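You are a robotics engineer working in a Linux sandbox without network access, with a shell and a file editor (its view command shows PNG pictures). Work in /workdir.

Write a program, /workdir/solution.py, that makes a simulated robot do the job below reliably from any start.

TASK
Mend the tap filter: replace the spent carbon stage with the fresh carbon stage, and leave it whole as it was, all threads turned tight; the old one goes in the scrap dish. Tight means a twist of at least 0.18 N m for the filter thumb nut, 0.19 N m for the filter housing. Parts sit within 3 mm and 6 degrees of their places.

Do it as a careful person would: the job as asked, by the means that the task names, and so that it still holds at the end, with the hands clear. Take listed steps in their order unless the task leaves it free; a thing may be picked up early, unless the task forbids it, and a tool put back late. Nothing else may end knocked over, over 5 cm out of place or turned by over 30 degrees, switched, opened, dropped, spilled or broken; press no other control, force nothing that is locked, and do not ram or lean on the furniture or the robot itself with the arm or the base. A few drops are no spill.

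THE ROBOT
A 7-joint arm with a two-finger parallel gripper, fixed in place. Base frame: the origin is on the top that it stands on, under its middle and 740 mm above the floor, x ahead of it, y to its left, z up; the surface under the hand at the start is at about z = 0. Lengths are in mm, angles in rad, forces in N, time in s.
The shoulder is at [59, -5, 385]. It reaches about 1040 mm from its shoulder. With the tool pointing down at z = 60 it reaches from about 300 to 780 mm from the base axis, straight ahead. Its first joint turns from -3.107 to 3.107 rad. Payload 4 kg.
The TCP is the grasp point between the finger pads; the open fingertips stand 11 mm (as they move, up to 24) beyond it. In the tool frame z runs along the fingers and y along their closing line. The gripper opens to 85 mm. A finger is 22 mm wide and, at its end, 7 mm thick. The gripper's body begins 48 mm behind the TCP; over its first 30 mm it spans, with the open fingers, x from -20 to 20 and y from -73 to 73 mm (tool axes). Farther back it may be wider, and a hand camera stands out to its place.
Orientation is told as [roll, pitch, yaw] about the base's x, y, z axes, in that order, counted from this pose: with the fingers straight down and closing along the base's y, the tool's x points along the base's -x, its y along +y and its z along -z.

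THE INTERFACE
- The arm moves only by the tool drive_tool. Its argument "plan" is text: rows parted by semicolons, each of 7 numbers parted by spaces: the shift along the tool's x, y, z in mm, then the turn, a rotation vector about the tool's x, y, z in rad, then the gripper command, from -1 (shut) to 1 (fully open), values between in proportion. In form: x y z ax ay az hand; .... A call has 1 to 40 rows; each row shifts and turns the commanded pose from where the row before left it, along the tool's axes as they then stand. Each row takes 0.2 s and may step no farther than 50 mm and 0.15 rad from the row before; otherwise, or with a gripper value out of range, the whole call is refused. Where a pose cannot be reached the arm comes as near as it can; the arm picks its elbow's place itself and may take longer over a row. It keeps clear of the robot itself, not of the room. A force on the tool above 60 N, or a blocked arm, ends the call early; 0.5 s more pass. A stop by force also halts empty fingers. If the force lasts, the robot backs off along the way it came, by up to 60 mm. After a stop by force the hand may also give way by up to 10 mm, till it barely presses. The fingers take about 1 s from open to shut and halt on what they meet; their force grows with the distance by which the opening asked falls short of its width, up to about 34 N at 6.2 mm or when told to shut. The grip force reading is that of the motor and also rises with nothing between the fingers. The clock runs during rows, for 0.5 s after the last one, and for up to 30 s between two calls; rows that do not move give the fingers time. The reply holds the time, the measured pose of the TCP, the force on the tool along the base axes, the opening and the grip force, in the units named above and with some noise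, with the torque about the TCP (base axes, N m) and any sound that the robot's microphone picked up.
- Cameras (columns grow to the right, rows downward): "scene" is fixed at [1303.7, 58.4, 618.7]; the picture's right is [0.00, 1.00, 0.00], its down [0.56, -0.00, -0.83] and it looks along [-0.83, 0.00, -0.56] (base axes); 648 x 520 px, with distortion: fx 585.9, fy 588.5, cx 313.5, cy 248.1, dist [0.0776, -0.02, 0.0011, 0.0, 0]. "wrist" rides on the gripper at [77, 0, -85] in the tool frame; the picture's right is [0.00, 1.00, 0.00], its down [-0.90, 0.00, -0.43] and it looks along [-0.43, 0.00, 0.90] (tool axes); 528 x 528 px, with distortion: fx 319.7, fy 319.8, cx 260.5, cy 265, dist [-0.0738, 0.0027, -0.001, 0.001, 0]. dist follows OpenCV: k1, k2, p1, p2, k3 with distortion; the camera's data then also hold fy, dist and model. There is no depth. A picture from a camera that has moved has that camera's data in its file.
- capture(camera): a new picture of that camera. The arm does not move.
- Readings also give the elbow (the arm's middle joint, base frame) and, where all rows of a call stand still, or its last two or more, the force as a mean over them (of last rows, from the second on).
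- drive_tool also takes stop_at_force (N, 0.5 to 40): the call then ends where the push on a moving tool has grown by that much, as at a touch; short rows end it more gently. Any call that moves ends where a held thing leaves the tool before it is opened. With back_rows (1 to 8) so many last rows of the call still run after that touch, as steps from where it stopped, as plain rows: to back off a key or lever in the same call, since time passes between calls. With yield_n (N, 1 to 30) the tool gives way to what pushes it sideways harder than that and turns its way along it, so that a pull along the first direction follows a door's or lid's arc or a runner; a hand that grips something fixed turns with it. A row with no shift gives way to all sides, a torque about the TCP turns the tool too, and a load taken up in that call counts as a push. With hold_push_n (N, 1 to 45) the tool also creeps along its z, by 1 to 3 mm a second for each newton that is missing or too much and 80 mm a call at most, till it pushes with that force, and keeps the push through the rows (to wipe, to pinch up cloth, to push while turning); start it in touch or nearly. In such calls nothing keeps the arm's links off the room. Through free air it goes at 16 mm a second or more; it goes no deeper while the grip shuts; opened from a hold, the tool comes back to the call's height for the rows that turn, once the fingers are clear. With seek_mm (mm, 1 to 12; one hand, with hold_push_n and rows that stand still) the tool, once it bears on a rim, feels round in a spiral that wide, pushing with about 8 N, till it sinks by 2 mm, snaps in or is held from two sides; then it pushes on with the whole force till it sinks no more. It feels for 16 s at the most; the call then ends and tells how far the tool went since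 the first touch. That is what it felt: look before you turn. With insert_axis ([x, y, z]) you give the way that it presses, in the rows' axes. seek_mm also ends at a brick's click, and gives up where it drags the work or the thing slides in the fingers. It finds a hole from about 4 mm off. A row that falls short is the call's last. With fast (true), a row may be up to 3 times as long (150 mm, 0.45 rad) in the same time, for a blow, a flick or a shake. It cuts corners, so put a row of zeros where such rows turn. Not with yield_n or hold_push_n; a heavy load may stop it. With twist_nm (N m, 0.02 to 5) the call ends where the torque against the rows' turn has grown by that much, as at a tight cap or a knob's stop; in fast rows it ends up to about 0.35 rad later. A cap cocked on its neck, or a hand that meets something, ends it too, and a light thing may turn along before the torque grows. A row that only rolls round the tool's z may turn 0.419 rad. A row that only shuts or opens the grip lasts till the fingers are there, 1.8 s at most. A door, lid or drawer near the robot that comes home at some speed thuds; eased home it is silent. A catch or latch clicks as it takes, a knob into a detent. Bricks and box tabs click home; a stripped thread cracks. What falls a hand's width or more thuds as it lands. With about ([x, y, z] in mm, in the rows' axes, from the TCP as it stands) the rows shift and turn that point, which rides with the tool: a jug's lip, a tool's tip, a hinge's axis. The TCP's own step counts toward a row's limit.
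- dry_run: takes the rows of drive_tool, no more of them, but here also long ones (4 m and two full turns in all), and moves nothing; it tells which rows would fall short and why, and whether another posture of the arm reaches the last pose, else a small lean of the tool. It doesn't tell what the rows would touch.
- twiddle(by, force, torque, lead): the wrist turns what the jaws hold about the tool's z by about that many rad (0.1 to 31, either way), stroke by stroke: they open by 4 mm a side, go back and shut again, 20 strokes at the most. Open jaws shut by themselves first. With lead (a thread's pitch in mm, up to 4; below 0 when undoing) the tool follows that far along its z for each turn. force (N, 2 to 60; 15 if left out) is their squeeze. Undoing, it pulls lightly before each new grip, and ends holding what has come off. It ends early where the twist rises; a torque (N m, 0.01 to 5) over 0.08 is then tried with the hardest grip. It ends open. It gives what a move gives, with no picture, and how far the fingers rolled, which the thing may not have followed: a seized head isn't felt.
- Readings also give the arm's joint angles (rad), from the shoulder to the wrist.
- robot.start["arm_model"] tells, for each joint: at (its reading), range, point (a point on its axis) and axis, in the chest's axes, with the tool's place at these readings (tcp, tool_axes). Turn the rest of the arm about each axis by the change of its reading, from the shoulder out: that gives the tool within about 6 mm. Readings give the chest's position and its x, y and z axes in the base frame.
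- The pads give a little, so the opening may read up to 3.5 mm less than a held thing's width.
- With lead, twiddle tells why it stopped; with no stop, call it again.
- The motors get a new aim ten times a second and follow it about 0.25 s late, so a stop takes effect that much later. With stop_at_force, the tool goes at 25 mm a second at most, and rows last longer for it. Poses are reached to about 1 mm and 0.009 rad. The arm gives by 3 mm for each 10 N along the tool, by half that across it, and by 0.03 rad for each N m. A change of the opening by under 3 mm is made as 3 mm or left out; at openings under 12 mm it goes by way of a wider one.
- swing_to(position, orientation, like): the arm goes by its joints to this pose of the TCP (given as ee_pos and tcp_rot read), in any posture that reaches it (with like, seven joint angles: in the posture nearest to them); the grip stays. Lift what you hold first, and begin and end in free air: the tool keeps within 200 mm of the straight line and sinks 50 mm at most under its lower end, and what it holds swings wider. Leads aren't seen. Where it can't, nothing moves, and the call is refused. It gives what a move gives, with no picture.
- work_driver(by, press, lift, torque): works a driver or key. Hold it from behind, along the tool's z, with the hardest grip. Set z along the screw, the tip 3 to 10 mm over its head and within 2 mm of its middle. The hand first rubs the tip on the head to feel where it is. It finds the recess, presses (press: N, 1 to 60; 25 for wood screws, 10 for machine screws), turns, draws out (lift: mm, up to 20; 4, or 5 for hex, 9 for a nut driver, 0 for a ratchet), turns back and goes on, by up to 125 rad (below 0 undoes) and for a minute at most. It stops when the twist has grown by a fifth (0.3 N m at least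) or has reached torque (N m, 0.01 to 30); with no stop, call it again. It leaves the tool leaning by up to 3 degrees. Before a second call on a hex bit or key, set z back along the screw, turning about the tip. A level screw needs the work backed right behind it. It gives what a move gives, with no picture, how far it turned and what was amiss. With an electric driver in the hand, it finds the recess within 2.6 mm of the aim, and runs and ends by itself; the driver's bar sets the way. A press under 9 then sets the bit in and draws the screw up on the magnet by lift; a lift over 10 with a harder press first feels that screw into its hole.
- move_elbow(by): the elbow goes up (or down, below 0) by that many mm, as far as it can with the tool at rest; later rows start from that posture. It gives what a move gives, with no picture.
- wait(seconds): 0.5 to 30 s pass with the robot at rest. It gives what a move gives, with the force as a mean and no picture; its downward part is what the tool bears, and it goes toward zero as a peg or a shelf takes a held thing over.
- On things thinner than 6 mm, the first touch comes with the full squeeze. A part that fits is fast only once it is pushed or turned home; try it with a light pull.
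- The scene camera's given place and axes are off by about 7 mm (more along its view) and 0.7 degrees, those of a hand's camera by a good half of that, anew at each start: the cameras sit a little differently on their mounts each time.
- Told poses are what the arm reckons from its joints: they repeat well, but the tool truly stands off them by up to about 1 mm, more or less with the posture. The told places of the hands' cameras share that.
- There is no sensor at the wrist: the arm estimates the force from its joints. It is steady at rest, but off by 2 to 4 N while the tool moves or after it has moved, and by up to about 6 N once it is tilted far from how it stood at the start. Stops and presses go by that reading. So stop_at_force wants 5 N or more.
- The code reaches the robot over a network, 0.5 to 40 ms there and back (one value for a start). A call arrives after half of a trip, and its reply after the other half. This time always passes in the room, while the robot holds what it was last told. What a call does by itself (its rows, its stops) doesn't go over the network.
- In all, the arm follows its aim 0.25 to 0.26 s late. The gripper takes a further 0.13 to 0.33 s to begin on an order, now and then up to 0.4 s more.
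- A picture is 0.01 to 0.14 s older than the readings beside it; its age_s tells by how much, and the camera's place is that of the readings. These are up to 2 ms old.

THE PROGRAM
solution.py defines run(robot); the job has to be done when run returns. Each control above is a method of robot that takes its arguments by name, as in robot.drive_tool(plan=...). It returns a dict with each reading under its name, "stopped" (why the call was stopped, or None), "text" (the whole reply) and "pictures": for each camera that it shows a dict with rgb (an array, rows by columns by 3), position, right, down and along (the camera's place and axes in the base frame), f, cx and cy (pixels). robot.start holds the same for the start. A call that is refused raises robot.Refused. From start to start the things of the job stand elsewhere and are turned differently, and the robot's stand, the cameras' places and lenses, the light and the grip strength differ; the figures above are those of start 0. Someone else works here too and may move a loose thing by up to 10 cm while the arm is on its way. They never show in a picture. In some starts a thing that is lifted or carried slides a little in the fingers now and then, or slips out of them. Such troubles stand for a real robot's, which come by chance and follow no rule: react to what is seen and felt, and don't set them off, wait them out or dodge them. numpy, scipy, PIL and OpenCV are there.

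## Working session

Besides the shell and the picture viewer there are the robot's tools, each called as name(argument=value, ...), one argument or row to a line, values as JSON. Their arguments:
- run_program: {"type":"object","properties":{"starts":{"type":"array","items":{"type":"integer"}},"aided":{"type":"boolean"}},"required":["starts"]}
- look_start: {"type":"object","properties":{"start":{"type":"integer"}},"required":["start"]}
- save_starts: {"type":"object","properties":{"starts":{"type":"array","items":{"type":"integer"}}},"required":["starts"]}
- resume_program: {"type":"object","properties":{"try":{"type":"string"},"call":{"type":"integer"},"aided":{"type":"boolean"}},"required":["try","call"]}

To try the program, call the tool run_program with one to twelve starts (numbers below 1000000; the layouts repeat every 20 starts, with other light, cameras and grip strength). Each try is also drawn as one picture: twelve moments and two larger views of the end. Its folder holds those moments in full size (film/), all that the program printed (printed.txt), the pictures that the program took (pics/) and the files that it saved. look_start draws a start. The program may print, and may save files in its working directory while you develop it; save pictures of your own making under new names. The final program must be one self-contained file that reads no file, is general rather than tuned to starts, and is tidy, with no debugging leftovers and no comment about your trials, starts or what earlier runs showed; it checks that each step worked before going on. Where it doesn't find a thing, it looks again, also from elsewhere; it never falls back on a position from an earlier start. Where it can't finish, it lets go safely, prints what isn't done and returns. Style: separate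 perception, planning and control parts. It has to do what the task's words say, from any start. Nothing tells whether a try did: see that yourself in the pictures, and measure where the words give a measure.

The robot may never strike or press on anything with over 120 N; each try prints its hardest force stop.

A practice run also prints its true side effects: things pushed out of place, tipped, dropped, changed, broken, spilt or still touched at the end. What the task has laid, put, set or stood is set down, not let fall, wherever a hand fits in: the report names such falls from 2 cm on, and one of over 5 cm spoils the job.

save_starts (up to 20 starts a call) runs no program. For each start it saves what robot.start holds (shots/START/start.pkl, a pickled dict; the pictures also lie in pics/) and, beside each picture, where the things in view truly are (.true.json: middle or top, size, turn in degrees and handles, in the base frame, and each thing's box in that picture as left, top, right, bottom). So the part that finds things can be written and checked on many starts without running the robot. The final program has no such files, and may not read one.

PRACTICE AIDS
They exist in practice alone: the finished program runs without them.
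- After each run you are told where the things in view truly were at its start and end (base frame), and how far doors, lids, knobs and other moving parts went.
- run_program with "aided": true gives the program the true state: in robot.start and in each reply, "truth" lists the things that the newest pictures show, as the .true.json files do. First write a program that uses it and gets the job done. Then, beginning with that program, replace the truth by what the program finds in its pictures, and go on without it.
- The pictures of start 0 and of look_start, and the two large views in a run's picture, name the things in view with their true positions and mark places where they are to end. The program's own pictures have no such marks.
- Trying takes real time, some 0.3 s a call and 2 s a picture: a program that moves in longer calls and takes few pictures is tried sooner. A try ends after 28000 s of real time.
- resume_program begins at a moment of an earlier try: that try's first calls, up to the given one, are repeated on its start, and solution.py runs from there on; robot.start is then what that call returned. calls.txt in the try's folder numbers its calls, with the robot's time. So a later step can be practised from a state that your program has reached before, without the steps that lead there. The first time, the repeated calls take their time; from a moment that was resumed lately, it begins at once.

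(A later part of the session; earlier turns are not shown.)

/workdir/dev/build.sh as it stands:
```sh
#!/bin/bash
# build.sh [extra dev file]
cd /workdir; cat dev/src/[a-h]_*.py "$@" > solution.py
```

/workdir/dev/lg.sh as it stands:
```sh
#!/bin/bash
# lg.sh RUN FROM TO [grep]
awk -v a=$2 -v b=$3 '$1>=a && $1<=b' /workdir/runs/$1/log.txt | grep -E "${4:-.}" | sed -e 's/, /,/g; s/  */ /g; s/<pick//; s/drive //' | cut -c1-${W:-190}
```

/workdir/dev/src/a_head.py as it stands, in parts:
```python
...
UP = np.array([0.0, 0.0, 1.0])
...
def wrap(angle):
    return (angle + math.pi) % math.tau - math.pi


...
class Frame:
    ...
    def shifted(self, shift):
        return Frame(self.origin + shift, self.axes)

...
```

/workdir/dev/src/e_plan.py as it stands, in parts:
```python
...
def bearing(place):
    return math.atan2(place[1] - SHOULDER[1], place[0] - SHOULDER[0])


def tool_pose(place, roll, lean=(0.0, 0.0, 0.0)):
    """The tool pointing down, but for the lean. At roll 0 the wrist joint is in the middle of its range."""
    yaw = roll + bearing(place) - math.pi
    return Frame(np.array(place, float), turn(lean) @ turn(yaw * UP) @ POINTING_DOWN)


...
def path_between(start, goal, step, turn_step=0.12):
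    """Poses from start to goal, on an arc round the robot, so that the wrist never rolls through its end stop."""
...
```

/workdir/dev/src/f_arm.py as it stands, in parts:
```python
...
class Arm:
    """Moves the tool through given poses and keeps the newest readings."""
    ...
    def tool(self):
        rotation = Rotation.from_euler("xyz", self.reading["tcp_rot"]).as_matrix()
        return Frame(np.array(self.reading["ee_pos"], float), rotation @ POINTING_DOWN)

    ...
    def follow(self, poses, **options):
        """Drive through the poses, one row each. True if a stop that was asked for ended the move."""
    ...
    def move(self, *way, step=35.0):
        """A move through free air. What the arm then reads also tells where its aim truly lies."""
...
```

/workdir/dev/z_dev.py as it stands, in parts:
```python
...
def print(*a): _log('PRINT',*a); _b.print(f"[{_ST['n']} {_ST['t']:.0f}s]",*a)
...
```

run_program(
  starts=[213,208,216,301,303,304,306,309,311,312,314,317],
  aided=true,
)

```text
start 213: the program ran to its end; ended at 877 s after 513 calls; force stops 0; side effects: none; picture: runs/030_start213/film.png
truly, at the start (base frame, mm): filter foot middle [356.0, 336.0, 62.0], turned 86.0 degrees; mineral stage middle [378.0, 331.0, 36.0], turned 86.0 degrees; fresh carbon stage middle [548.0, 445.0, 12.0], turned -3.0 degrees; sediment stage middle [378.0, 331.0, 84.0], turned 86.0 degrees; filter housing middle [378.0, 331.0, 83.0], turned 86.0 degrees; spent carbon stage middle [378.0, 331.0, 60.0], turned 86.0 degrees; filter scrap top [531.0, 613.0, 5.0], turned 11.0 degrees; scrap dish middle [531.0, 613.0, 13.0], turned 11.0 degrees
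truly, at the end (base frame, mm): filter foot middle [356.0, 336.0, 62.0], turned 86.0 degrees; mineral stage middle [378.0, 331.0, 36.0], turned 86.0 degrees; fresh carbon stage middle [378.0, 332.0, 60.0], turned -83.0 degrees; sediment stage middle [378.0, 331.0, 84.0], turned -139.0 degrees; filter housing middle [378.0, 331.0, 83.0], turned 132.0 degrees; spent carbon stage middle [531.0, 613.0, 17.0], turned 163.0 degrees; filter scrap top [531.0, 613.0, 5.0], turned 11.0 degrees; scrap dish middle [531.0, 613.0, 13.0], turned 11.0 degrees
[513 877s] The filter is mended.

start 208: the program ran to its end; ended at 880 s after 496 calls; force stops 0; side effects: none; picture: runs/030_start208/film.png
truly, at the start (base frame, mm): filter foot middle [667.0, -273.0, 62.0], turned 63.0 degrees; mineral stage middle [686.0, -286.0, 36.0], turned 63.0 degrees; fresh carbon stage middle [505.0, -162.0, 12.0], turned -39.0 degrees; sediment stage middle [686.0, -286.0, 84.0], turned 63.0 degrees; filter thumb nut middle [686.0, -286.0, 103.0], turned 63.0 degrees; filter housing middle [686.0, -286.0, 83.0], turned 63.0 degrees; spent carbon stage middle [686.0, -286.0, 60.0], turned 63.0 degrees; filter scrap top [495.0, -17.0, 5.0], turned -145.0 degrees; scrap dish middle [495.0, -17.0, 13.0], turned -145.0 degrees
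truly, at the end (base frame, mm): filter foot middle [668.0, -274.0, 62.0], turned 65.0 degrees; mineral stage middle [687.0, -286.0, 36.0], turned 65.0 degrees; fresh carbon stage middle [687.0, -287.0, 60.0], turned 36.0 degrees; sediment stage middle [687.0, -286.0, 84.0], turned 64.0 degrees; filter thumb nut middle [687.0, -286.0, 103.0], turned 68.0 degrees; filter housing middle [687.0, -286.0, 83.0], turned 138.0 degrees; spent carbon stage middle [497.0, -16.0, 17.0], turned 65.0 degrees; filter scrap top [495.0, -17.0, 5.0], turned -145.0 degrees
[496 880s] The filter is mended.

start 216: the program ran to its end; ended at 872 s after 499 calls; force stops 0; side effects: none; picture: runs/030_start216/film.png
truly, at the start (base frame, mm): filter foot middle [669.0, -253.0, 62.0], turned -119.0 degrees; mineral stage middle [651.0, -239.0, 36.0], turned -119.0 degrees; fresh carbon stage middle [509.0, -148.0, 12.0], turned 100.0 degrees; sediment stage middle [651.0, -239.0, 84.0], turned -119.0 degrees; filter thumb nut middle [651.0, -239.0, 103.0], turned -119.0 degrees; filter housing middle [651.0, -239.0, 83.0], turned -119.0 degrees; spent carbon stage middle [651.0, -239.0, 60.0], turned -119.0 degrees; filter scrap top [321.0, -233.0, 5.0], turned 170.0 degrees; leaflet middle [386.0, -544.0, 133.0], turned -159.0 degrees; scrap dish middle [321.0, -233.0, 13.0], turned 170.0 degrees
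truly, at the end (base frame, mm): filter foot middle [674.0, -255.0, 62.0], turned -111.0 degrees; mineral stage middle [655.0, -243.0, 36.0], turned -111.0 degrees; fresh carbon stage middle [654.0, -244.0, 60.0], turned 55.0 degrees; sediment stage middle [654.0, -244.0, 84.0], turned 159.0 degrees; filter thumb nut middle [654.0, -244.0, 103.0], turned -111.0 degrees; filter housing middle [654.0, -244.0, 83.0], turned 46.0 degrees; spent carbon stage middle [321.0, -233.0, 17.0], turned -171.0 degrees; filter scrap top [321.0, -233.0, 5.0], turned 170.0 degrees
[499 872s] The filter is mended.

start 301: the program ran to its end; ended at 808 s after 464 calls; force stops 0; side effects: none; picture: runs/030_start301/film.png
truly, at the start (base frame, mm): filter foot middle [424.0, 214.0, 62.0], turned 66.0 degrees; mineral stage middle [443.0, 201.0, 36.0], turned 66.0 degrees; fresh carbon stage middle [589.0, 287.0, 12.0], turned 10.0 degrees; sediment stage middle [443.0, 201.0, 84.0], turned 66.0 degrees; filter housing middle [443.0, 201.0, 83.0], turned 66.0 degrees; spent carbon stage middle [443.0, 201.0, 60.0], turned 66.0 degrees; filter scrap top [643.0, 446.0, 5.0], turned 40.0 degrees
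truly, at the end (base frame, mm): filter foot middle [429.0, 214.0, 62.0], turned 61.0 degrees; mineral stage middle [447.0, 200.0, 36.0], turned 61.0 degrees; fresh carbon stage middle [447.0, 200.0, 60.0], turned -52.0 degrees; sediment stage middle [447.0, 200.0, 84.0], turned 54.0 degrees; filter thumb nut middle [447.0, 200.0, 103.0], turned 173.0 degrees; filter housing middle [447.0, 200.0, 83.0], turned 113.0 degrees; spent carbon stage middle [643.0, 448.0, 17.0], turned 61.0 degrees; filter scrap top [643.0, 446.0, 5.0], turned 40.0 degrees; leaflet middle [346.0, 561.0, 133.0], turned 27.0 degrees; scrap dish middle [643.0, 446.0, 13.0], turned 40.0 degrees
[464 808s] The filter is mended.

start 303: the program ran to its end; ended at 825 s after 472 calls; force stops 0; side effects: none; picture: runs/030_start303/film.png
truly, at the start (base frame, mm): filter foot middle [439.0, -153.0, 62.0], turned 164.0 degrees; mineral stage middle [448.0, -132.0, 36.0], turned 164.0 degrees; fresh carbon stage middle [551.0, 7.0, 12.0], turned -152.0 degrees; sediment stage middle [448.0, -132.0, 84.0], turned 164.0 degrees; filter thumb nut middle [448.0, -132.0, 103.0], turned 164.0 degrees; filter housing middle [448.0, -132.0, 83.0], turned 164.0 degrees; spent carbon stage middle [448.0, -132.0, 60.0], turned 164.0 degrees; filter scrap top [364.0, 96.0, 5.0], turned 139.0 degrees; scrap dish middle [364.0, 96.0, 13.0], turned 139.0 degrees; leaflet middle [312.0, -360.0, 133.0], turned 136.0 degrees
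truly, at the end (base frame, mm): filter foot middle [439.0, -153.0, 62.0], turned 164.0 degrees; mineral stage middle [448.0, -132.0, 36.0], turned 164.0 degrees; fresh carbon stage middle [449.0, -132.0, 60.0], turned -77.0 degrees; sediment stage middle [449.0, -132.0, 84.0], turned -76.0 degrees; filter thumb nut middle [449.0, -132.0, 103.0], turned -53.0 degrees; filter housing middle [449.0, -132.0, 83.0], turned -151.0 degrees; spent carbon stage middle [364.0, 96.0, 17.0], turned 150.0 degrees; filter scrap top [364.0, 96.0, 5.0], turned 139.0 degrees; leaflet middle [312.0, -360.0, 133.0], turned 136.0 degrees; scrap dish middle [364.0, 96.0, 13.0], turned 139.0 degrees
[472 825s] The filter is mended.

start 304: the program ran to its end; ended at 842 s after 472 calls; force stops 0; side effects: none; picture: runs/030_start304/film.png
truly, at the start (base frame, mm): filter foot middle [540.0, -206.0, 62.0], turned 96.0 degrees; mineral stage middle [563.0, -207.0, 36.0], turned 96.0 degrees; fresh carbon stage middle [340.0, -131.0, 12.0], turned -115.0 degrees; sediment stage middle [563.0, -207.0, 84.0], turned 96.0 degrees; filter housing middle [563.0, -207.0, 83.0], turned 96.0 degrees; spent carbon stage middle [563.0, -207.0, 60.0], turned 96.0 degrees; filter scrap top [376.0, 24.0, 5.0], turned 99.0 degrees; leaflet middle [243.0, -328.0, 133.0], turned 143.0 degrees
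truly, at the end (base frame, mm): filter foot middle [542.0, -206.0, 62.0], turned 98.0 degrees; mineral stage middle [565.0, -207.0, 36.0], turned 98.0 degrees; fresh carbon stage middle [565.0, -207.0, 60.0], turned -40.0 degrees; sediment stage middle [565.0, -207.0, 84.0], turned 98.0 degrees; filter housing middle [564.0, -207.0, 83.0], turned 127.0 degrees; spent carbon stage middle [376.0, 24.0, 17.0], turned 128.0 degrees; filter scrap top [376.0, 24.0, 5.0], turned 99.0 degrees; leaflet middle [243.0, -328.0, 133.0], turned 143.0 degrees; scrap dish middle [376.0, 24.0, 13.0], turned 99.0 degrees
[472 842s] The filter is mended.

start 306: the program ran to its end; ended at 848 s after 481 calls; force stops 0; side effects: none; picture: runs/030_start306/film.png
truly, at the start (base frame, mm): filter foot middle [496.0, 72.0, 62.0], turned 104.0 degrees; mineral stage middle [519.0, 74.0, 36.0], turned 104.0 degrees; fresh carbon stage middle [667.0, 234.0, 12.0], turned -37.0 degrees; sediment stage middle [519.0, 74.0, 84.0], turned 104.0 degrees; filter housing middle [519.0, 74.0, 83.0], turned 104.0 degrees; spent carbon stage middle [519.0, 74.0, 60.0], turned 104.0 degrees; filter scrap top [704.0, 406.0, 5.0], turned 25.0 degrees; leaflet middle [361.0, 345.0, 133.0], turned 48.0 degrees
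truly, at the end (base frame, mm): filter foot middle [498.0, 74.0, 62.0], turned 108.0 degrees; mineral stage middle [520.0, 77.0, 36.0], turned 108.0 degrees; fresh carbon stage middle [520.0, 77.0, 60.0], turned -67.0 degrees; sediment stage middle [520.0, 77.0, 84.0], turned 106.0 degrees; filter housing middle [520.0, 77.0, 83.0], turned -147.0 degrees; spent carbon stage middle [706.0, 402.0, 17.0], turned 178.0 degrees; filter scrap top [704.0, 406.0, 5.0], turned 25.0 degrees; leaflet middle [361.0, 345.0, 133.0], turned 48.0 degrees
[481 848s] The filter is mended.

start 309: the program ran to its end; ended at 1068 s after 630 calls; force stops 0; side effects: none; picture: runs/030_start309/film.png
truly, at the start (base frame, mm): filter foot middle [605.0, -190.0, 62.0], turned 141.0 degrees; mineral stage middle [622.0, -175.0, 36.0], turned 141.0 degrees; fresh carbon stage middle [401.0, -236.0, 12.0], turned -51.0 degrees; sediment stage middle [622.0, -175.0, 84.0], turned 141.0 degrees; filter housing middle [622.0, -175.0, 83.0], turned 141.0 degrees; spent carbon stage middle [622.0, -175.0, 60.0], turned 141.0 degrees; filter scrap top [345.0, -121.0, 5.0], turned 144.0 degrees; leaflet middle [289.0, -442.0, 133.0], turned 117.0 degrees; scrap dish middle [345.0, -121.0, 13.0], turned 144.0 degrees
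truly, at the end (base frame, mm): filter foot middle [606.0, -190.0, 62.0], turned 141.0 degrees; mineral stage middle [623.0, -175.0, 36.0], turned 141.0 degrees; fresh carbon stage middle [623.0, -175.0, 60.0], turned 54.0 degrees; sediment stage middle [623.0, -175.0, 84.0], turned 96.0 degrees; filter housing middle [623.0, -175.0, 83.0], turned -176.0 degrees; spent carbon stage middle [344.0, -120.0, 17.0], turned 165.0 degrees; filter scrap top [345.0, -121.0, 5.0], turned 144.0 degrees; scrap dish middle [345.0, -121.0, 13.0], turned 144.0 degrees
[318 456s] Spent carbon stage: stopped in row 6: the held thing left the tool; the commanded pose is now the measured one.
[497 713s] Thumb nut: it has twisted in the fingers.
[630 1068s] The filter is mended.

start 311: the program ran to its end; ended at 1202 s after 720 calls; force stops 0; side effects: none; picture: runs/030_start311/film.png
truly, at the start (base frame, mm): filter foot middle [634.0, -238.0, 62.0], turned -179.0 degrees; mineral stage middle [638.0, -215.0, 36.0], turned -179.0 degrees; fresh carbon stage middle [464.0, -102.0, 12.0], turned -108.0 degrees; sediment stage middle [638.0, -215.0, 84.0], turned -179.0 degrees; filter housing middle [638.0, -215.0, 83.0], turned -179.0 degrees; spent carbon stage middle [638.0, -215.0, 60.0], turned -179.0 degrees; filter scrap top [345.0, -36.0, 5.0], turned 104.0 degrees; scrap dish middle [345.0, -36.0, 13.0], turned 104.0 degrees; leaflet middle [355.0, -411.0, 133.0], turned 145.0 degrees
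truly, at the end (base frame, mm): filter foot middle [635.0, -238.0, 62.0], turned -179.0 degrees; mineral stage middle [638.0, -215.0, 36.0], turned -179.0 degrees; fresh carbon stage middle [639.0, -215.0, 60.0], turned -3.0 degrees; sediment stage middle [639.0, -215.0, 84.0], turned -45.0 degrees; filter housing middle [638.0, -215.0, 83.0], turned 80.0 degrees; spent carbon stage middle [344.0, -35.0, 17.0], turned 137.0 degrees; filter scrap top [345.0, -36.0, 5.0], turned 104.0 degrees; leaflet middle [355.0, -411.0, 133.0], turned 145.0 degrees
[511 853s] Housing: stopped in row 9: the held thing left the tool; the commanded pose is now the measured one.
[567 938s] Housing: stopped in row 2: the held thing left the tool; the commanded pose is now the measured one.
[622 1020s] Housing: stopped in row 1: the held thing left the tool; the commanded pose is now the measured one.
[720 1202s] The filter is mended.

start 312: the program ran to its end; ended at 871 s after 502 calls; force stops 0; side effects: none; picture: runs/030_start312/film.png
truly, at the start (base frame, mm): filter foot middle [523.0, 226.0, 62.0], turned -7.0 degrees; mineral stage middle [516.0, 205.0, 36.0], turned -7.0 degrees; fresh carbon stage middle [713.0, 83.0, 12.0], turned 40.0 degrees; sediment stage middle [516.0, 205.0, 84.0], turned -7.0 degrees; filter housing middle [516.0, 205.0, 83.0], turned -7.0 degrees; spent carbon stage middle [516.0, 205.0, 60.0], turned -7.0 degrees; filter scrap top [738.0, 275.0, 5.0], turned -24.0 degrees; scrap dish middle [738.0, 275.0, 13.0], turned -24.0 degrees
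truly, at the end (base frame, mm): filter foot middle [522.0, 225.0, 62.0], turned -8.0 degrees; mineral stage middle [515.0, 203.0, 36.0], turned -8.0 degrees; fresh carbon stage middle [515.0, 204.0, 60.0], turned -50.0 degrees; sediment stage middle [515.0, 204.0, 84.0], turned -98.0 degrees; filter housing middle [515.0, 204.0, 83.0], turned 53.0 degrees; spent carbon stage middle [740.0, 275.0, 17.0], turned -25.0 degrees; filter scrap top [738.0, 275.0, 5.0], turned -24.0 degrees; scrap dish middle [738.0, 275.0, 13.0], turned -24.0 degrees
[367 520s] Thumb nut: it has twisted in the fingers.
[502 871s] The filter is mended.

start 314: the program ran to its end; ended at 831 s after 463 calls; force stops 0; side effects: none; picture: runs/030_start314/film.png
truly, at the start (base frame, mm): filter foot middle [424.0, 273.0, 62.0], turned -46.0 degrees; mineral stage middle [406.0, 260.0, 36.0], turned -46.0 degrees; fresh carbon stage middle [681.0, 137.0, 12.0], turned 12.0 degrees; sediment stage middle [406.0, 260.0, 84.0], turned -46.0 degrees; filter thumb nut middle [406.0, 260.0, 103.0], turned -46.0 degrees; filter housing middle [406.0, 260.0, 83.0], turned -46.0 degrees; spent carbon stage middle [406.0, 260.0, 60.0], turned -46.0 degrees; filter scrap top [729.0, 283.0, 5.0], turned 10.0 degrees
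truly, at the end (base frame, mm): filter foot middle [424.0, 272.0, 62.0], turned -46.0 degrees; mineral stage middle [405.0, 259.0, 36.0], turned -46.0 degrees; fresh carbon stage middle [405.0, 259.0, 60.0], turned -33.0 degrees; sediment stage middle [406.0, 259.0, 84.0], turned 14.0 degrees; filter thumb nut middle [405.0, 259.0, 103.0], turned -48.0 degrees; filter housing middle [405.0, 259.0, 83.0], turned -29.0 degrees; spent carbon stage middle [728.0, 282.0, 17.0], turned -120.0 degrees; filter scrap top [729.0, 283.0, 5.0], turned 10.0 degrees; leaflet middle [615.0, 555.0, 133.0], turned -1.0 degrees
[463 831s] The filter is mended.

start 317: the program ran to its end; ended at 880 s after 495 calls; force stops 0; side effects: none; picture: runs/030_start317/film.png
truly, at the start (base frame, mm): filter foot middle [302.0, 373.0, 62.0], turned 54.0 degrees; mineral stage middle [318.0, 356.0, 36.0], turned 54.0 degrees; fresh carbon stage middle [408.0, 462.0, 12.0], turned -162.0 degrees; sediment stage middle [318.0, 356.0, 84.0], turned 54.0 degrees; filter thumb nut middle [318.0, 356.0, 103.0], turned 54.0 degrees; filter housing middle [318.0, 356.0, 83.0], turned 54.0 degrees; spent carbon stage middle [318.0, 356.0, 60.0], turned 54.0 degrees; filter scrap top [553.0, 597.0, 5.0], turned 21.0 degrees
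truly, at the end (base frame, mm): filter foot middle [302.0, 372.0, 62.0], turned 53.0 degrees; mineral stage middle [318.0, 356.0, 36.0], turned 53.0 degrees; fresh carbon stage middle [317.0, 356.0, 60.0], turned 122.0 degrees; sediment stage middle [318.0, 356.0, 84.0], turned -38.0 degrees; filter thumb nut middle [317.0, 356.0, 103.0], turned -128.0 degrees; filter housing middle [317.0, 356.0, 83.0], turned 98.0 degrees; spent carbon stage middle [552.0, 598.0, 17.0], turned 8.0 degrees; filter scrap top [553.0, 597.0, 5.0], turned 21.0 degrees; leaflet middle [268.0, 686.0, 133.0], turned 53.0 degrees
[495 880s] The filter is mended.
```

```bash
cd /workdir; cat dev/t22.py | head -30; python3 dev/t22.py runs/030_* 2>&1 | tail -30; W=210 dev/lg.sh 030_start311 500 640 'PRINT|confirm|plan_grip|fit_held|take |stopped|sound|lower_onto'
```

```text
import re,sys
for run in sys.argv[1:]:
    out=[]; foot=[]
    for l in open(f'runs/{run}/log.txt'):
        if ' wind (' in l: out.append(re.search(r'wind \((.*)\)',l)[1].replace(', True','!').replace(', False',''))
        elif 'screw<bears_twist' in l: out.append(re.search(r'tq (\S+)',l)[1])
        elif re.search(r' bears_twist (T|F)',l): out.append(l.split()[-1]+' |')
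        elif ' strain -8' in l: out.append('<'+l.split('pull')[1].strip().replace(' ','')+'>')
        if ' track_foot ' in l and 'T [' in l:
            m=re.search(r'T \[(.*?), (.*?), .*\] (\S+)',l); k=f'{float(m[1]):.0f},{float(m[2]):.0f}/{float(m[3]):.0f}'
            if not foot or foot[-1]!=k: foot.append(k)
    print(run,' '.join(out)); print('    foot',' '.join(foot))
Traceback (most recent call last):
  File "/workdir/dev/t22.py", line 4, in <module>
    for l in open(f'runs/{run}/log.txt'):
             ~~~~^^^^^^^^^^^^^^^^^^^^^^^
FileNotFoundError: [Errno 2] No such file or directory: 'runs/runs/030_start208/log.txt'
 502 842.4 move<hover_over<take p [531.1,-89.1,174.5] r [-0.003,0.0,-1.576] F [-0.6,0.0,-1.7] tq -0.06 g 55.3 j [0.2,1.9] 
 503 844.9 feel<descend<take p [530.6,-89.4,124.4] r [-0.003,0.0,-1.569] F [0.3,0.8,-0.6] tq 0.02 g 55.3 j [0.2,2.0] {'stop_at_force': 9.0}
 504 845.9 wait rest<from_hand<take p [530.7,-89.3,124.7] r [-0.002,0.0,-1.567] F [0.4,0.8,-0.5] tq 0.03 g 55.3 j [0.2,2.0] 
 506 847.9 set_fingers<shut_fingers<take p [530.7,-89.3,124.8] r [-0.002,0.0,-1.567] F [0.2,0.8,-0.4] tq 0.04 g 36.0 j [0.2,2.0] 
 509 849.9 take [-0.5,0.4,124.8] ax [0.0,-0.002,-1.0]
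 511 853.4 move<travel<carry_over p [598.1,-157.2,238.2] r [-0.002,-0.002,-1.567] F [-0.1,2.1,-2.1] tq -0.03 g 9.2 j [0.2,2.0] stopped in row 9: the held thing left the tool; the commanded pose is now the measu
 511 853.4 PRINT Housing: stopped in row 9: the held thing left the tool; the commanded pose is now the measured one.
 520 865.3 PIC 82 from_hand<look_down_on<confirm
 529 879.8 confirm housing True (0.22,0.22) mid [561.5,-48.9,29.4] tilt 90 T [561.0,-50.0,30.0] tilt 90 yaw 19.0
 529 879.8 plan_grip housing lean [-0.93,-0.12,0.0] roll -1.1 h 72
 530 882.7 set_fingers<hover_over<take p [560.0,-47.3,219.5] r [-0.002,0.0,1.047] F [0.3,-0.0,-1.2] tq -0.05 g 78.4 j [1.1,-1.3] 
 536 891.9 move<hover_over<take p [553.5,-25.5,86.9] r [0.408,0.869,2.222] F [-1.1,1.7,-0.4] tq 0.32 g 78.4 j [0.6,-2.0] 
 537 894.6 feel<descend<take p [554.0,-25.8,36.5] r [0.408,0.867,2.222] F [-1.6,1.9,-0.7] tq 0.52 g 78.4 j [0.5,-2.0] {'stop_at_force': 9.0}
 538 896.6 set_fingers<shut_fingers<take p [554.0,-25.4,36.1] r [0.405,0.862,2.22] F [-2.4,1.5,-0.4] tq 0.68 g 58.0 j [0.5,-2.0] 
 541 898.7 take [45.4,0.7,69.0] ax [-0.618,-0.004,-0.786]
 545 905.7 fit_held housing slid=True 0.98 [46.8,0.4,73.1] ax [-0.618,-0.004,-0.786] was [45.4,0.7,69.0] T [533.0,-88.0,100.0] tilt 0 yaw -116.0 TH [46.7,0.3,70.1]
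 547 908.2 feel<descend<lower_onto p [528.5,-94.9,98.1] r [-0.002,-0.663,1.115] F [0.7,0.8,-2.5] tq -0.11 g 58.0 j [-0.7,-1.3] {'stop_at_force': 7.0}
 548 910.9 feel<lower_onto<put_aside p [528.5,-95.5,83.5] r [-0.002,-0.665,1.115] F [0.4,1.7,-1.4] tq -0.12 g 58.0 j [-0.7,-1.3] {'stop_at_force': 6.0} stopped in row 11: the force on the tool changed by as muc
 548 910.9 lower_onto True goal [532.0,-88.0,0.0] at [531.9,-88.0,-2.9]
 552 915.0 plan_grip housing lean [0.0,0.0,0.0] roll 1.8 h 110
 553 916.5 set_fingers<hover_over<take p [527.8,-95.7,162.2] r [-0.002,-0.665,1.115] F [0.5,1.1,-2.5] tq -0.09 g 55.3 j [-0.7,-1.3] 
 558 928.7 move_ move<hover_over<take p [532.4,-87.3,174.6] r [0.004,0.002,-1.578] F [-0.1,0.4,-0.6] tq 0.18 g 55.3 j [-0.2,1.6] {'by': 400} out of reach,approached as far as the arm can: row 1
 559 929.4 move<hover_over<take p [532.4,-87.4,174.5] r [0.004,0.002,-1.578] F [-0.1,0.5,-0.6] tq 0.17 g 55.3 j [-0.2,1.6] 
 560 932.0 feel<descend<take p [531.0,-87.7,124.3] r [0.0,0.002,-1.571] F [-0.1,0.8,-1.2] tq 0.07 g 55.3 j [-0.2,1.6] {'stop_at_force': 9.0}
 561 933.0 wait rest<from_hand<take p [531.4,-88.0,124.8] r [0.002,0.002,-1.571] F [-0.1,0.8,-1.2] tq 0.08 g 55.3 j [-0.2,1.6] 
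 563 934.6 set_fingers<shut_fingers<take p [531.5,-88.0,124.8] r [0.002,0.002,-1.571] F [-0.1,0.8,-1.0] tq 0.08 g 36.0 j [-0.2,1.6] 
 566 936.7 take [-0.5,0.2,124.8] ax [0.002,0.002,-1.0]
 567 938.0 move<travel<carry_over p [531.6,-87.5,166.8] r [0.002,0.002,-1.571] F [-0.2,1.3,-1.7] tq -0.03 g 1.2 j [-0.2,1.6] stopped in row 2: the held thing left the tool; the commanded pose is now the measure
 567 938.0 PRINT Housing: stopped in row 2: the held thing left the tool; the commanded pose is now the measured one.
 576 948.5 PIC 94 from_hand<look_down_on<confirm
 585 962.9 confirm housing True (0.34,0.34) mid [466.3,-314.2,29.5] tilt 90 T [466.0,-315.0,30.0] tilt 90 yaw -93.0
 585 962.9 plan_grip housing lean [-0.26,0.01,0.0] roll 0.6 h 72
 586 966.0 set_fingers<hover_over<take p [492.2,-260.4,219.4] r [-0.002,0.002,0.6] F [0.3,0.8,-1.0] tq 0.13 g 78.9 j [0.8,-1.5] 
 592 976.0 move<hover_over<take p [454.5,-310.7,91.5] r [0.265,0.002,3.093] F [-1.0,1.2,-0.7] tq 0.21 g 78.9 j [-0.1,-0.2] 
 593 978.7 feel<descend<take p [453.4,-310.6,41.1] r [0.265,0.002,3.093] F [-0.4,1.0,-0.6] tq 0.27 g 78.9 j [-0.0,-0.3] {'stop_at_force': 9.0}
 594 980.5 set_fingers<shut_fingers<take p [453.6,-310.5,41.3] r [0.26,0.0,3.093] F [-0.5,1.8,-0.4] tq 0.15 g 58.5 j [-0.1,-0.3] 
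 597 982.6 take [71.4,0.6,12.4] ax [-1.0,-0.005,-0.001]
 601 989.2 fit_held housing slid=False 0.73 [71.4,0.6,12.4] ax [-1.0,-0.005,-0.001] was [71.4,0.6,12.4] T [533.0,-88.0,71.0] tilt 90 yaw -11.0 TH [13.2,1.7,71.0]
 603 991.8 feel<descend<lower_onto p [534.0,-75.3,53.4] r [-0.037,-0.002,1.395] F [0.1,0.8,-1.7] tq 0.0 g 58.5 j [0.0,-1.5] {'stop_at_force': 7.0}
 604 994.2 feel<lower_onto<put_aside p [534.5,-75.5,41.8] r [-0.037,-0.002,1.395] F [-0.3,0.9,-1.1] tq 0.01 g 58.5 j [0.0,-1.5] {'stop_at_force': 6.0} stopped in row 9: the force on the tool changed by as much 
 604 994.2 lower_onto True goal [521.3,-145.5,29.5] at [521.9,-145.8,29.3]
 608 998.1 plan_grip housing lean [-0.77,0.14,0.0] roll 1.5 h 72
 609 999.8 set_fingers<hover_over<take p [534.1,-75.0,104.1] r [-0.033,0.009,1.395] F [-0.6,1.3,-1.7] tq 0.0 g 78.4 j [0.1,-1.5] 
 615 1010.7 move<hover_over<take p [540.2,-66.6,87.8] r [-0.003,-0.785,-1.754] F [-1.9,2.4,-0.1] tq 0.48 g 78.4 j [-0.2,0.4] 
 616 1013.3 feel<descend<take p [540.4,-66.2,38.6] r [-0.003,-0.786,-1.745] F [-1.6,2.6,0.4] tq 0.6 g 78.4 j [-0.2,0.4] {'stop_at_force': 9.0}
 617 1015.3 set_fingers<shut_fingers<take p [540.4,-66.1,38.6] r [-0.004,-0.787,-1.745] F [-1.6,2.6,0.5] tq 0.58 g 58.0 j [-0.2,0.4] 
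 620 1017.4 take [-51.2,0.6,64.2] ax [0.706,-0.004,-0.708]
 622 1019.5 move<travel<carry_over p [540.3,-67.2,83.6] r [0.001,-0.754,-1.747] F [-1.3,1.2,-1.0] tq 0.32 g 9.2 j [-0.2,0.4] stopped in row 1: the held thing left the tool; the commanded pose is now the measure
 622 1019.5 PRINT Housing: stopped in row 1: the held thing left the tool; the commanded pose is now the measured one.
 631 1030.9 PIC 105 from_hand<look_down_on<confirm
 640 1045.1 confirm housing True (0.26,0.26) mid [534.6,-123.1,29.4] tilt 90 T [534.0,-124.0,30.0] tilt 90 yaw 171.0
 640 1045.1 plan_grip housing lean [-0.78,0.13,0.0] roll 1.6 h 72
```

View /workdir/runs/030_start311/film.png

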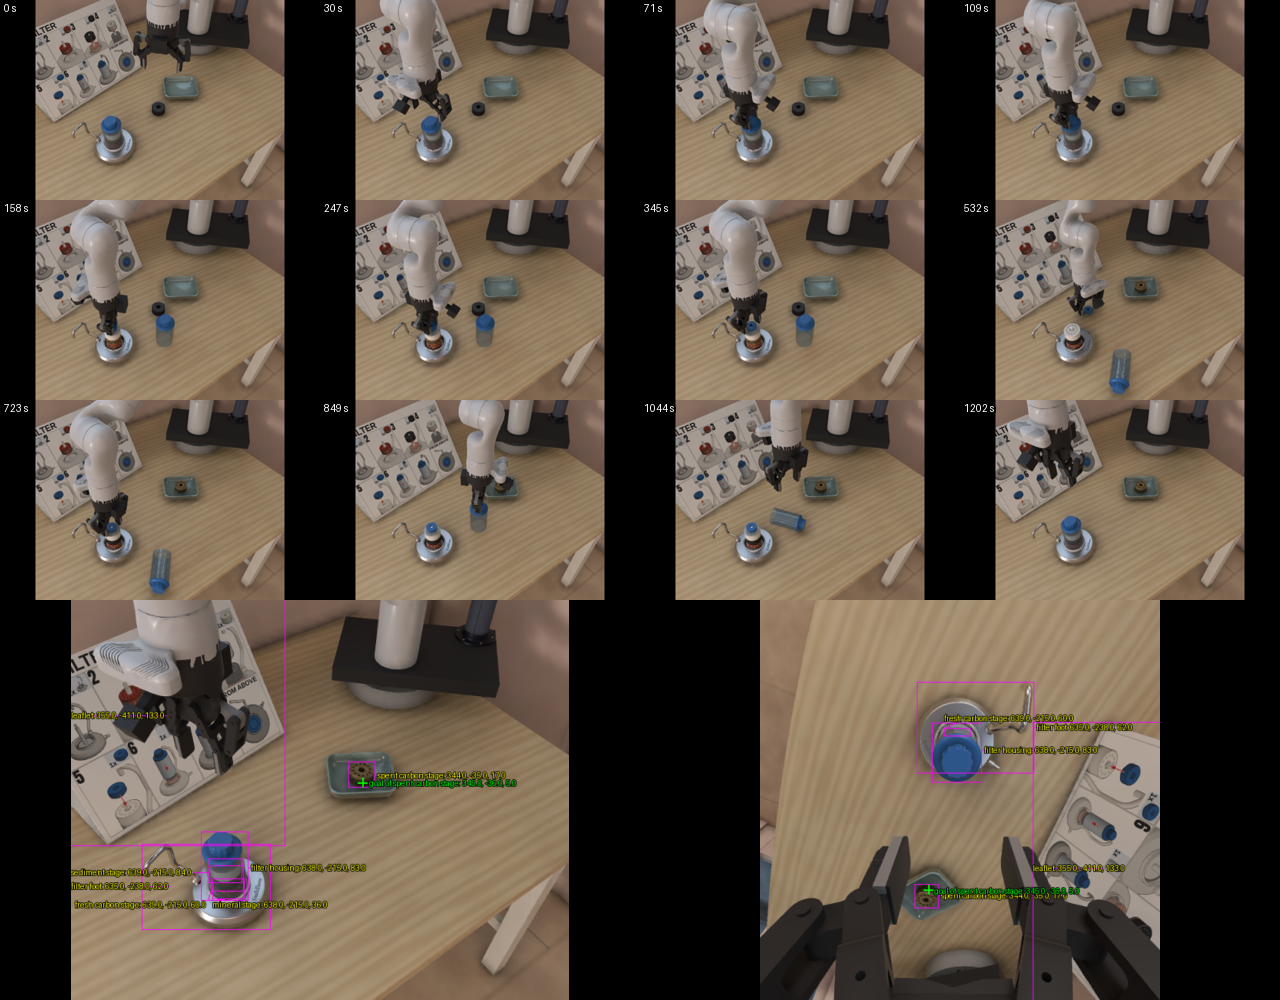

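```bash
cd /workdir; python3 - <<'EOF'
import json
P=json.load(open('runs/030_start311/log.json'))
last=None
for i,p in enumerate(P):
    t=p['truth'].get('filter housing')
    k=t and (t['centre'],t['tilt'])
    if k!=last: print(i,p['n'],p['who'],p['p'],k)
    last=k
EOF
grep -n "sound" runs/030_start311/log.txt | cut -c1-260; python3 dev/t22.py $(cd runs; ls -d 030_*) | grep -v foot | cut -c1-260
```

```text
0 5 from_outside<find_filter<survey [539.8, -84.3, 344.7] ([638.0, -215.0, 83.0], 0)
15 60 from_hand<regrip<unscrew [638.5, -213.6, 153.0] ([638.0, -215.0, 84.0], 0)
16 71 from_hand<regrip<unscrew [638.3, -214.3, 154.6] ([638.0, -215.0, 86.0], 0)
17 84 from_hand<regrip<unscrew [637.6, -214.1, 156.6] ([638.0, -215.0, 88.0], 0)
18 96 from_hand<check_hold<carry_over [584.2, -60.2, 167.3] ([584.0, -61.0, 102.0], 0)
19 103 from_hand<release<put_aside [584.0, -60.3, 174.0] ([584.0, -61.0, 59.0], 0)
41 296 from_hand<hover_over<take [637.4, -214.5, 160.5] ([712.0, -53.0, 30.0], 90)
71 461 from_hand<shut_fingers<take [725.4, -51.0, 40.9] ([711.0, -53.0, 29.0], 90)
72 465 from_hand<check_hold<carry_over [534.7, -73.2, 82.4] ([532.0, -88.0, 71.0], 90)
73 472 from_hand<release<put_aside [534.2, -73.7, 103.4] ([532.0, -89.0, 29.0], 90)
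76 488 from_hand<check_hold<carry_over [528.2, -96.5, 123.5] ([531.0, -89.0, 97.0], 2)
77 496 from_hand<release<put_aside [527.8, -96.4, 161.4] ([530.0, -90.0, 59.0], 0)
81 517 from_hand<look_down_on<lookouts [597.8, -157.2, 310.2] ([561.0, -50.0, 30.0], 90)
87 541 from_hand<shut_fingers<take [554.0, -25.4, 36.1] ([561.0, -50.0, 29.0], 90)
88 545 from_hand<check_hold<carry_over [530.3, -93.8, 125.5] ([533.0, -88.0, 100.0], 0)
89 552 from_hand<release<put_aside [527.8, -95.7, 161.2] ([531.0, -89.0, 59.0], 0)
93 573 from_hand<look_down_on<lookouts [531.7, -87.6, 309.7] ([466.0, -315.0, 30.0], 90)
100 601 from_hand<check_hold<carry_over [534.4, -75.0, 83.5] ([533.0, -88.0, 71.0], 90)
101 608 from_hand<release<put_aside [534.1, -75.0, 104.1] ([537.0, -90.0, 30.0], 90)
103 620 from_hand<shut_fingers<take [540.4, -66.1, 38.6] ([537.0, -90.0, 29.0], 90)
104 628 from_hand<look_down_on<lookouts [539.6, -67.2, 310.0] ([534.0, -124.0, 30.0], 90)
110 651 from_hand<shut_fingers<take [537.9, -101.0, 38.4] ([535.0, -125.0, 29.0], 90)
111 655 from_hand<check_hold<carry_over [528.1, -97.0, 124.6] ([531.0, -89.0, 101.0], 0)
112 663 from_hand<release<put_aside [528.4, -95.7, 161.7] ([532.0, -88.0, 59.0], 0)
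116 680 from_hand<check_hold<carry_over [638.6, -214.5, 253.0] ([638.0, -215.0, 187.0], 0)
117 693 from_hand<regrip<tighten [638.8, -214.6, 157.5] ([638.0, -215.0, 87.0], 0)
118 702 from_hand<regrip<tighten [638.5, -215.1, 149.3] ([638.0, -215.0, 83.0], 0)
030_start208 17.279 17.279 1.239! <-8.2idle[-1.25,-0.02]> 0.2 0.29 0.27 0.42 True | 8.971! <-7.8idle[-0.91,0.01]> 0.35 0.34 0.43 0.25 True |
030_start213 17.977 15.952! <-7.8idle[-1.31,-0.07]> 0.18 0.17 0.39 0.38 True | 8.552! <-8.1idle[-1.19,-0.02]> 0.23 0.3 0.4 0.38 True |
030_start216 17.453 17.453 0.716! <-7.2idle[-0.15,-0.06]> 0.29 0.25 0.31 0.32 True | 9.146! <-7.6idle[0.14,-0.07]> 0.3 0.33 0.32 0.34 True |
030_start301 17.977 16.86! <-7.6idle[1.06,0.08]> 0.13 0.21 0.28 0.35 0.38 0.33 0.44 0.49 True | 7.889! <-8.8idle[1.48,0.09]> 0.32 0.34 0.39 0.43 0.39 0.58 True |
030_start303 17.977 16.406! <-8.3idle[-0.16,-0.08]> 0.08 0.14 0.18 0.27 0.19 0.18 0.19 0.31 True | 8.779! <-7.4idle[-0.24,-0.11]> 0.23 0.26 0.28 0.53 True |
030_start304 17.628 17.628 0.017! <-8.1idle[0.34,0.12]> 0.25 0.32 0.48 0.47 0.53 True | 9.774! <-8.3idle[0.54,0.14]> 0.49 0.51 0.54 0.52 True |
030_start306 17.977 17.314! <-9.0idle[0.58,0.01]> 0.32 0.26 0.28 0.46 True | 9.669! <-7.3idle[0.31,-0.02]> 0.29 0.34 0.41 0.34 True |
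030_start309 17.628 16.965! <-7.7idle[-0.14,0.02]> 0.3 0.35 0.37 0.27 0.39 True | 9.338! <-8.9idle[0.05,0.0]> 0.35 0.33 0.37 0.34 True |
030_start311 17.453 16.79! <-7.3idle[1.21,0.03]> 0.34 0.52 0.42 0.47 True | 8.43! <-8.6idle[2.03,0.13]> 0.42 0.4 0.35 0.34 0.56 0.67 True |
030_start312 17.802 16.685! <-8.2idle[-1.95,0.02]> 0.19 0.27 0.25 0.17 0.34 0.19 0.22 0.26 0.42 0.39 True | 9.058! <-9.1idle[-1.62,0.01]> 0.36 0.41 0.33 0.37 True |
030_start314 17.977 17.418! <-8.5idle[0.94,-0.1]> 0.34 0.3 0.32 0.31 True | 9.669! <-8.6idle[1.1,-0.1]> 0.26 0.25 0.2 0.17 True |
030_start317 17.977 16.406! <-8.8idle[-2.03,-0.08]> -0.03 0.16 0.18 0.28 0.24 0.31 True | 8.779! <-8.8idle[-1.69,-0.08]> 0.27 0.25 0.32 0.28 True |
```

```bash
cd /workdir; W=170 dev/lg.sh 030_start311 235 300 'move|feel|PRINT|track |lower_onto ' | cut -c1-150
```

```text
 238 345.6 track thumb nut True (0.5,0.5) [639.3,-214.0,102.1] ax [0.0,0.0,1.0] T [638.0,-215.0,110.0] tilt 0 yaw -57.0
 239 346.5 move<regrip<unscrew p [639.1,-214.2,125.0] r [0.0,-0.002,1.087] F [0.5,0.8,0.0] tq 0.0 g 44.4 j [0.5,-1.4] 
 248 361.8 track thumb nut True (0.5,0.5) [639.2,-214.2,102.9] ax [0.0,0.0,1.0] T [638.0,-215.0,111.0] tilt 0 yaw 137.0
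 249 362.7 move<regrip<unscrew p [639.6,-214.5,126.2] r [0.002,0.001,1.084] F [0.5,-0.9,-1.8] tq 0.04 g 44.9 j [0.5,-1.4] 
 257 373.9 move<lift_off_rod p [638.9,-213.9,151.4] r [0.0,-0.002,-1.8] F [-0.3,0.9,-2.8] tq 0.19 g 32.0 j [-0.3,1.5] 
 258 377.1 move<travel<carry_over p [487.7,-207.6,65.8] r [0.004,0.0,-1.574] F [0.8,1.0,-0.8] tq -0.16 g 31.3 j [-0.3,1.6] 
 261 379.3 move<put_aside<<module> p [487.9,-208.2,49.6] r [0.002,0.0,-1.574] F [0.8,0.4,-0.7] tq 0.03 g 31.3 j [-0.3,1.6] 
 262 380.8 feel<descend<lower_onto p [488.1,-208.7,32.1] r [0.002,0.0,-1.574] F [0.9,0.5,-0.5] tq 0.09 g 31.3 j [-0.3,1.6] {'stop_at_force': 7.0}
 263 382.9 feel<lower_onto<put_aside p [487.8,-208.7,23.5] r [0.002,0.0,-1.574] F [0.8,0.9,0.6] tq 0.12 g 31.3 j [-0.3,1.6] {'stop_at_force': 6.0} sto
 263 382.9 lower_onto True goal [488.0,-208.0,0.0] at [488.1,-208.0,2.8]
 265 385.5 move<rise_to<release p [488.6,-209.3,73.8] r [0.004,0.0,-1.574] F [-0.1,-0.7,-2.1] tq -0.06 g 44.9 j [-0.3,1.6] 
 267 386.6 track thumb nut True (0.5,0.5) [488.2,-209.2,0.0] ax [0.0,0.0,1.0] T [487.0,-210.0,8.0] tilt 0 yaw -29.0
 269 389.0 move<travel<hover_over p [487.9,-208.9,161.7] r [0.002,0.0,-1.566] F [1.1,0.3,-0.9] tq -0.11 g 66.8 j [-0.4,1.7] 
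 270 394.5 move<travel<hover_over p [639.4,-213.6,158.9] r [0.007,-0.004,1.834] F [-1.1,0.5,-1.8] tq -0.13 g 66.8 j [0.3,-0.8] 
 272 395.5 track sediment stage True (0.5,0.5) [638.4,-214.4,72.0] ax [0.0,0.0,1.0] T [638.0,-215.0,84.0] tilt 0 yaw -179.0
 273 396.4 move<hover_over<take p [639.1,-214.2,148.0] r [0.007,-0.002,1.834] F [0.6,0.4,-0.5] tq -0.09 g 66.8 j [0.3,-0.8] 
 274 399.1 feel<descend<take p [638.7,-213.8,98.3] r [0.007,-0.004,1.833] F [0.7,0.4,0.2] tq 0.09 g 66.8 j [0.3,-0.7] {'stop_at_force': 9.0}
 281 406.0 move<lift_off_rod p [638.8,-214.3,155.6] r [0.0,-0.002,1.834] F [-0.1,0.3,-1.4] tq -0.11 g 47.9 j [0.3,-0.8] 
 282 411.8 move<travel<carry_over p [467.8,43.8,69.4] r [0.003,-0.005,-3.138] F [0.4,-0.2,-1.2] tq -0.01 g 47.6 j [0.0,-0.1] 
 285 414.0 move<put_aside<<module> p [468.0,44.0,56.4] r [0.003,-0.007,-3.14] F [0.4,0.5,-0.9] tq -0.04 g 47.6 j [0.0,-0.1] 
 286 415.6 feel<descend<lower_onto p [467.7,43.7,38.3] r [0.003,-0.007,-3.14] F [-0.4,1.0,-0.9] tq 0.07 g 47.6 j [0.0,-0.1] {'stop_at_force': 7.0}
 287 417.9 feel<lower_onto<put_aside p [468.4,44.1,26.7] r [0.003,-0.004,-3.14] F [-0.2,-0.3,0.3] tq 0.07 g 47.6 j [0.0,-0.1] {'stop_at_force': 6.0} s
 287 417.9 lower_onto True goal [468.0,44.0,0.0] at [468.5,43.8,-0.1]
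 289 420.6 move<rise_to<release p [467.5,44.1,77.2] r [0.003,-0.002,-3.14] F [0.4,0.0,-2.6] tq -0.01 g 60.4 j [0.0,-0.1] 
 291 421.6 track sediment stage True (0.5,0.5) [468.3,44.0,0.0] ax [0.0,0.0,1.0] T [469.0,43.0,12.0] tilt 0 yaw -98.0
 293 424.0 move<travel<hover_over p [468.1,44.3,162.1] r [0.003,-0.002,-3.14] F [-0.3,0.0,-2.2] tq -0.02 g 66.5 j [0.0,-0.1] 
 294 427.1 move<travel<hover_over p [637.5,-214.7,160.5] r [-0.002,0.0,-1.838] F [0.2,0.4,-0.4] tq -0.02 g 66.5 j [-0.4,1.5] 
 296 428.1 track spent carbon stage True (0.5,0.5) [638.7,-214.2,48.0] ax [0.0,0.0,1.0] T [638.0,-215.0,60.0] tilt 0 yaw -179.0
 297 429.2 move<hover_over<take p [638.4,-213.5,124.0] r [-0.002,-0.002,-1.831] F [0.5,0.2,-0.7] tq -0.13 g 66.5 j [-0.3,1.4] 
 298 431.9 feel<descend<take p [638.4,-214.5,74.6] r [0.005,0.002,-1.833] F [0.2,0.3,0.8] tq 0.2 g 66.5 j [-0.3,1.4] {'stop_at_force': 9.0}
```

```bash
cd /workdir; cat > solution.py <<'EOF'
def run(robot):
    r = robot.capture(camera="scene")
    for t in r.get("truth") or []:
        if "housing" in t["name"]: print(t["name"], t["centre"], t["tilt"])
EOF
sed -n '278,297p' runs/030_start311/calls.txt | cut -c1-140
```

```text
278 403.1 s wait
279 404.1 s wait
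280 404.2 s capture
281 406.0 s drive_tool
282 411.8 s drive_tool
283 412.8 s wait
284 412.9 s capture
285 414.0 s drive_tool
286 415.6 s drive_tool
287 417.9 s drive_tool
288 419.1 s drive_tool
289 420.6 s drive_tool
290 421.6 s wait
291 421.7 s capture
292 422.7 s drive_tool
293 424.0 s drive_tool
294 427.1 s drive_tool
295 428.1 s wait
296 428.2 s capture
297 429.2 s drive_tool
```

resume_program(
  try="030_start311",
  call=281,
  aided=true,
)

```text
start 311: the program ran to its end; ended at 406 s after 1 calls; force stops 0; side effects: filter sieve is still touched; picture: runs/031_start311/film.png
truly, at the start (base frame, mm): filter foot middle [634.0, -238.0, 62.0], turned -179.0 degrees; mineral stage middle [638.0, -215.0, 36.0], turned -179.0 degrees; fresh carbon stage middle [464.0, -102.0, 12.0], turned -108.0 degrees; sediment stage middle [638.0, -215.0, 84.0], turned -179.0 degrees; filter housing middle [638.0, -215.0, 83.0], turned -179.0 degrees; spent carbon stage middle [638.0, -215.0, 60.0], turned -179.0 degrees; filter scrap top [345.0, -36.0, 5.0], turned 104.0 degrees; scrap dish middle [345.0, -36.0, 13.0], turned 104.0 degrees; leaflet middle [355.0, -411.0, 133.0], turned 145.0 degrees
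truly, at the end (base frame, mm): filter foot middle [635.0, -238.0, 62.0], turned -179.0 degrees; mineral stage middle [638.0, -215.0, 36.0], turned -179.0 degrees; fresh carbon stage middle [464.0, -102.0, 12.0], turned -108.0 degrees; sediment stage middle [639.0, -216.0, 141.0], turned -179.0 degrees; filter thumb nut middle [487.0, -210.0, 8.0], turned -29.0 degrees; filter housing middle [584.0, -61.0, 59.0], turned -129.0 degrees; spent carbon stage middle [638.0, -215.0, 60.0], turned -179.0 degrees; filter scrap top [345.0, -36.0, 5.0], turned 104.0 degrees; leaflet middle [355.0, -411.0, 133.0], turned 145.0 degrees; scrap dish middle [345.0, -36.0, 13.0], turned 104.0 degrees
filter housing [584.0, -61.0, 59.0] 0
```

resume_program(
  try="030_start311",
  call=283,
  aided=true,
)

```text
start 311: the program ran to its end; ended at 413 s after 1 calls; force stops 0; side effects: filter sieve is still touched; picture: runs/032_start311/film.png
truly, at the start (base frame, mm): filter foot middle [634.0, -238.0, 62.0], turned -179.0 degrees; mineral stage middle [638.0, -215.0, 36.0], turned -179.0 degrees; fresh carbon stage middle [464.0, -102.0, 12.0], turned -108.0 degrees; sediment stage middle [638.0, -215.0, 84.0], turned -179.0 degrees; filter housing middle [638.0, -215.0, 83.0], turned -179.0 degrees; spent carbon stage middle [638.0, -215.0, 60.0], turned -179.0 degrees; filter scrap top [345.0, -36.0, 5.0], turned 104.0 degrees; scrap dish middle [345.0, -36.0, 13.0], turned 104.0 degrees; leaflet middle [355.0, -411.0, 133.0], turned 145.0 degrees
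truly, at the end (base frame, mm): filter foot middle [635.0, -238.0, 62.0], turned -179.0 degrees; mineral stage middle [638.0, -215.0, 36.0], turned -179.0 degrees; fresh carbon stage middle [464.0, -102.0, 12.0], turned -108.0 degrees; sediment stage middle [469.0, 44.0, 54.0], turned -104.0 degrees; filter thumb nut middle [487.0, -210.0, 8.0], turned -29.0 degrees; filter housing middle [584.0, -61.0, 59.0], turned -129.0 degrees; spent carbon stage middle [638.0, -215.0, 60.0], turned -179.0 degrees; filter scrap top [345.0, -36.0, 5.0], turned 104.0 degrees; scrap dish middle [345.0, -36.0, 13.0], turned 104.0 degrees
filter housing [584.0, -61.0, 59.0] 0
```

resume_program(
  try="030_start311",
  call=293,
  aided=true,
)

```text
start 311: the program ran to its end; ended at 424 s after 1 calls; force stops 0; side effects: none; picture: runs/033_start311/film.png
truly, at the start (base frame, mm): filter foot middle [634.0, -238.0, 62.0], turned -179.0 degrees; mineral stage middle [638.0, -215.0, 36.0], turned -179.0 degrees; fresh carbon stage middle [464.0, -102.0, 12.0], turned -108.0 degrees; sediment stage middle [638.0, -215.0, 84.0], turned -179.0 degrees; filter housing middle [638.0, -215.0, 83.0], turned -179.0 degrees; spent carbon stage middle [638.0, -215.0, 60.0], turned -179.0 degrees; filter scrap top [345.0, -36.0, 5.0], turned 104.0 degrees; scrap dish middle [345.0, -36.0, 13.0], turned 104.0 degrees; leaflet middle [355.0, -411.0, 133.0], turned 145.0 degrees
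truly, at the end (base frame, mm): filter foot middle [635.0, -238.0, 62.0], turned -179.0 degrees; mineral stage middle [638.0, -215.0, 36.0], turned -179.0 degrees; fresh carbon stage middle [464.0, -102.0, 12.0], turned -108.0 degrees; sediment stage middle [469.0, 43.0, 12.0], turned -104.0 degrees; filter thumb nut middle [487.0, -210.0, 8.0], turned -29.0 degrees; filter housing middle [584.0, -61.0, 59.0], turned -129.0 degrees; spent carbon stage middle [638.0, -215.0, 60.0], turned -179.0 degrees; filter scrap top [345.0, -36.0, 5.0], turned 104.0 degrees; scrap dish middle [345.0, -36.0, 13.0], turned 104.0 degrees
filter housing [584.0, -61.0, 59.0] 0
```

resume_program(
  try="030_start311",
  call=294,
  aided=true,
)

```text
start 311: the program ran to its end; ended at 427 s after 1 calls; force stops 0; side effects: none; picture: runs/034_start311/film.png
truly, at the start (base frame, mm): filter foot middle [634.0, -238.0, 62.0], turned -179.0 degrees; mineral stage middle [638.0, -215.0, 36.0], turned -179.0 degrees; fresh carbon stage middle [464.0, -102.0, 12.0], turned -108.0 degrees; sediment stage middle [638.0, -215.0, 84.0], turned -179.0 degrees; filter housing middle [638.0, -215.0, 83.0], turned -179.0 degrees; spent carbon stage middle [638.0, -215.0, 60.0], turned -179.0 degrees; filter scrap top [345.0, -36.0, 5.0], turned 104.0 degrees; scrap dish middle [345.0, -36.0, 13.0], turned 104.0 degrees; leaflet middle [355.0, -411.0, 133.0], turned 145.0 degrees
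truly, at the end (base frame, mm): filter foot middle [635.0, -238.0, 62.0], turned -179.0 degrees; mineral stage middle [638.0, -215.0, 36.0], turned -179.0 degrees; fresh carbon stage middle [464.0, -102.0, 12.0], turned -108.0 degrees; sediment stage middle [469.0, 43.0, 12.0], turned -104.0 degrees; filter thumb nut middle [487.0, -210.0, 8.0], turned -29.0 degrees; filter housing middle [712.0, -53.0, 30.0], turned -86.0 degrees; spent carbon stage middle [638.0, -215.0, 60.0], turned -179.0 degrees; filter scrap top [345.0, -36.0, 5.0], turned 104.0 degrees; leaflet middle [355.0, -411.0, 133.0], turned 145.0 degrees; scrap dish middle [345.0, -36.0, 13.0], turned 104.0 degrees
filter housing [712.0, -53.0, 30.0] 90
```

```bash
cd /workdir; cat > dev/z_p1.py <<'EOF'


def run(robot):
    arm = Arm(robot); arm.fingers = 2*66.5/85-1
    def tell(tag):
        r = robot.capture(camera="scene")
        for t in r.get("truth") or []:
            if "housing" in t["name"]: print(tag, arm.reading["time_s"], arm.tool.origin, t["centre"], t["tilt"])
    arm.move(arm.aim.shifted(45*UP)); tell("up")
    goal = tool_pose([637.5,-214.7,207], wrap(-1.838+math.pi-bearing([637.5,-214.7])))
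    path = path_between(arm.aim, goal, 30)
    for i in range(0, len(path), 3):
        arm.follow(path[i:i+3]); tell(i)
EOF
dev/build.sh dev/z_p1.py
```

```text
(no output)
```

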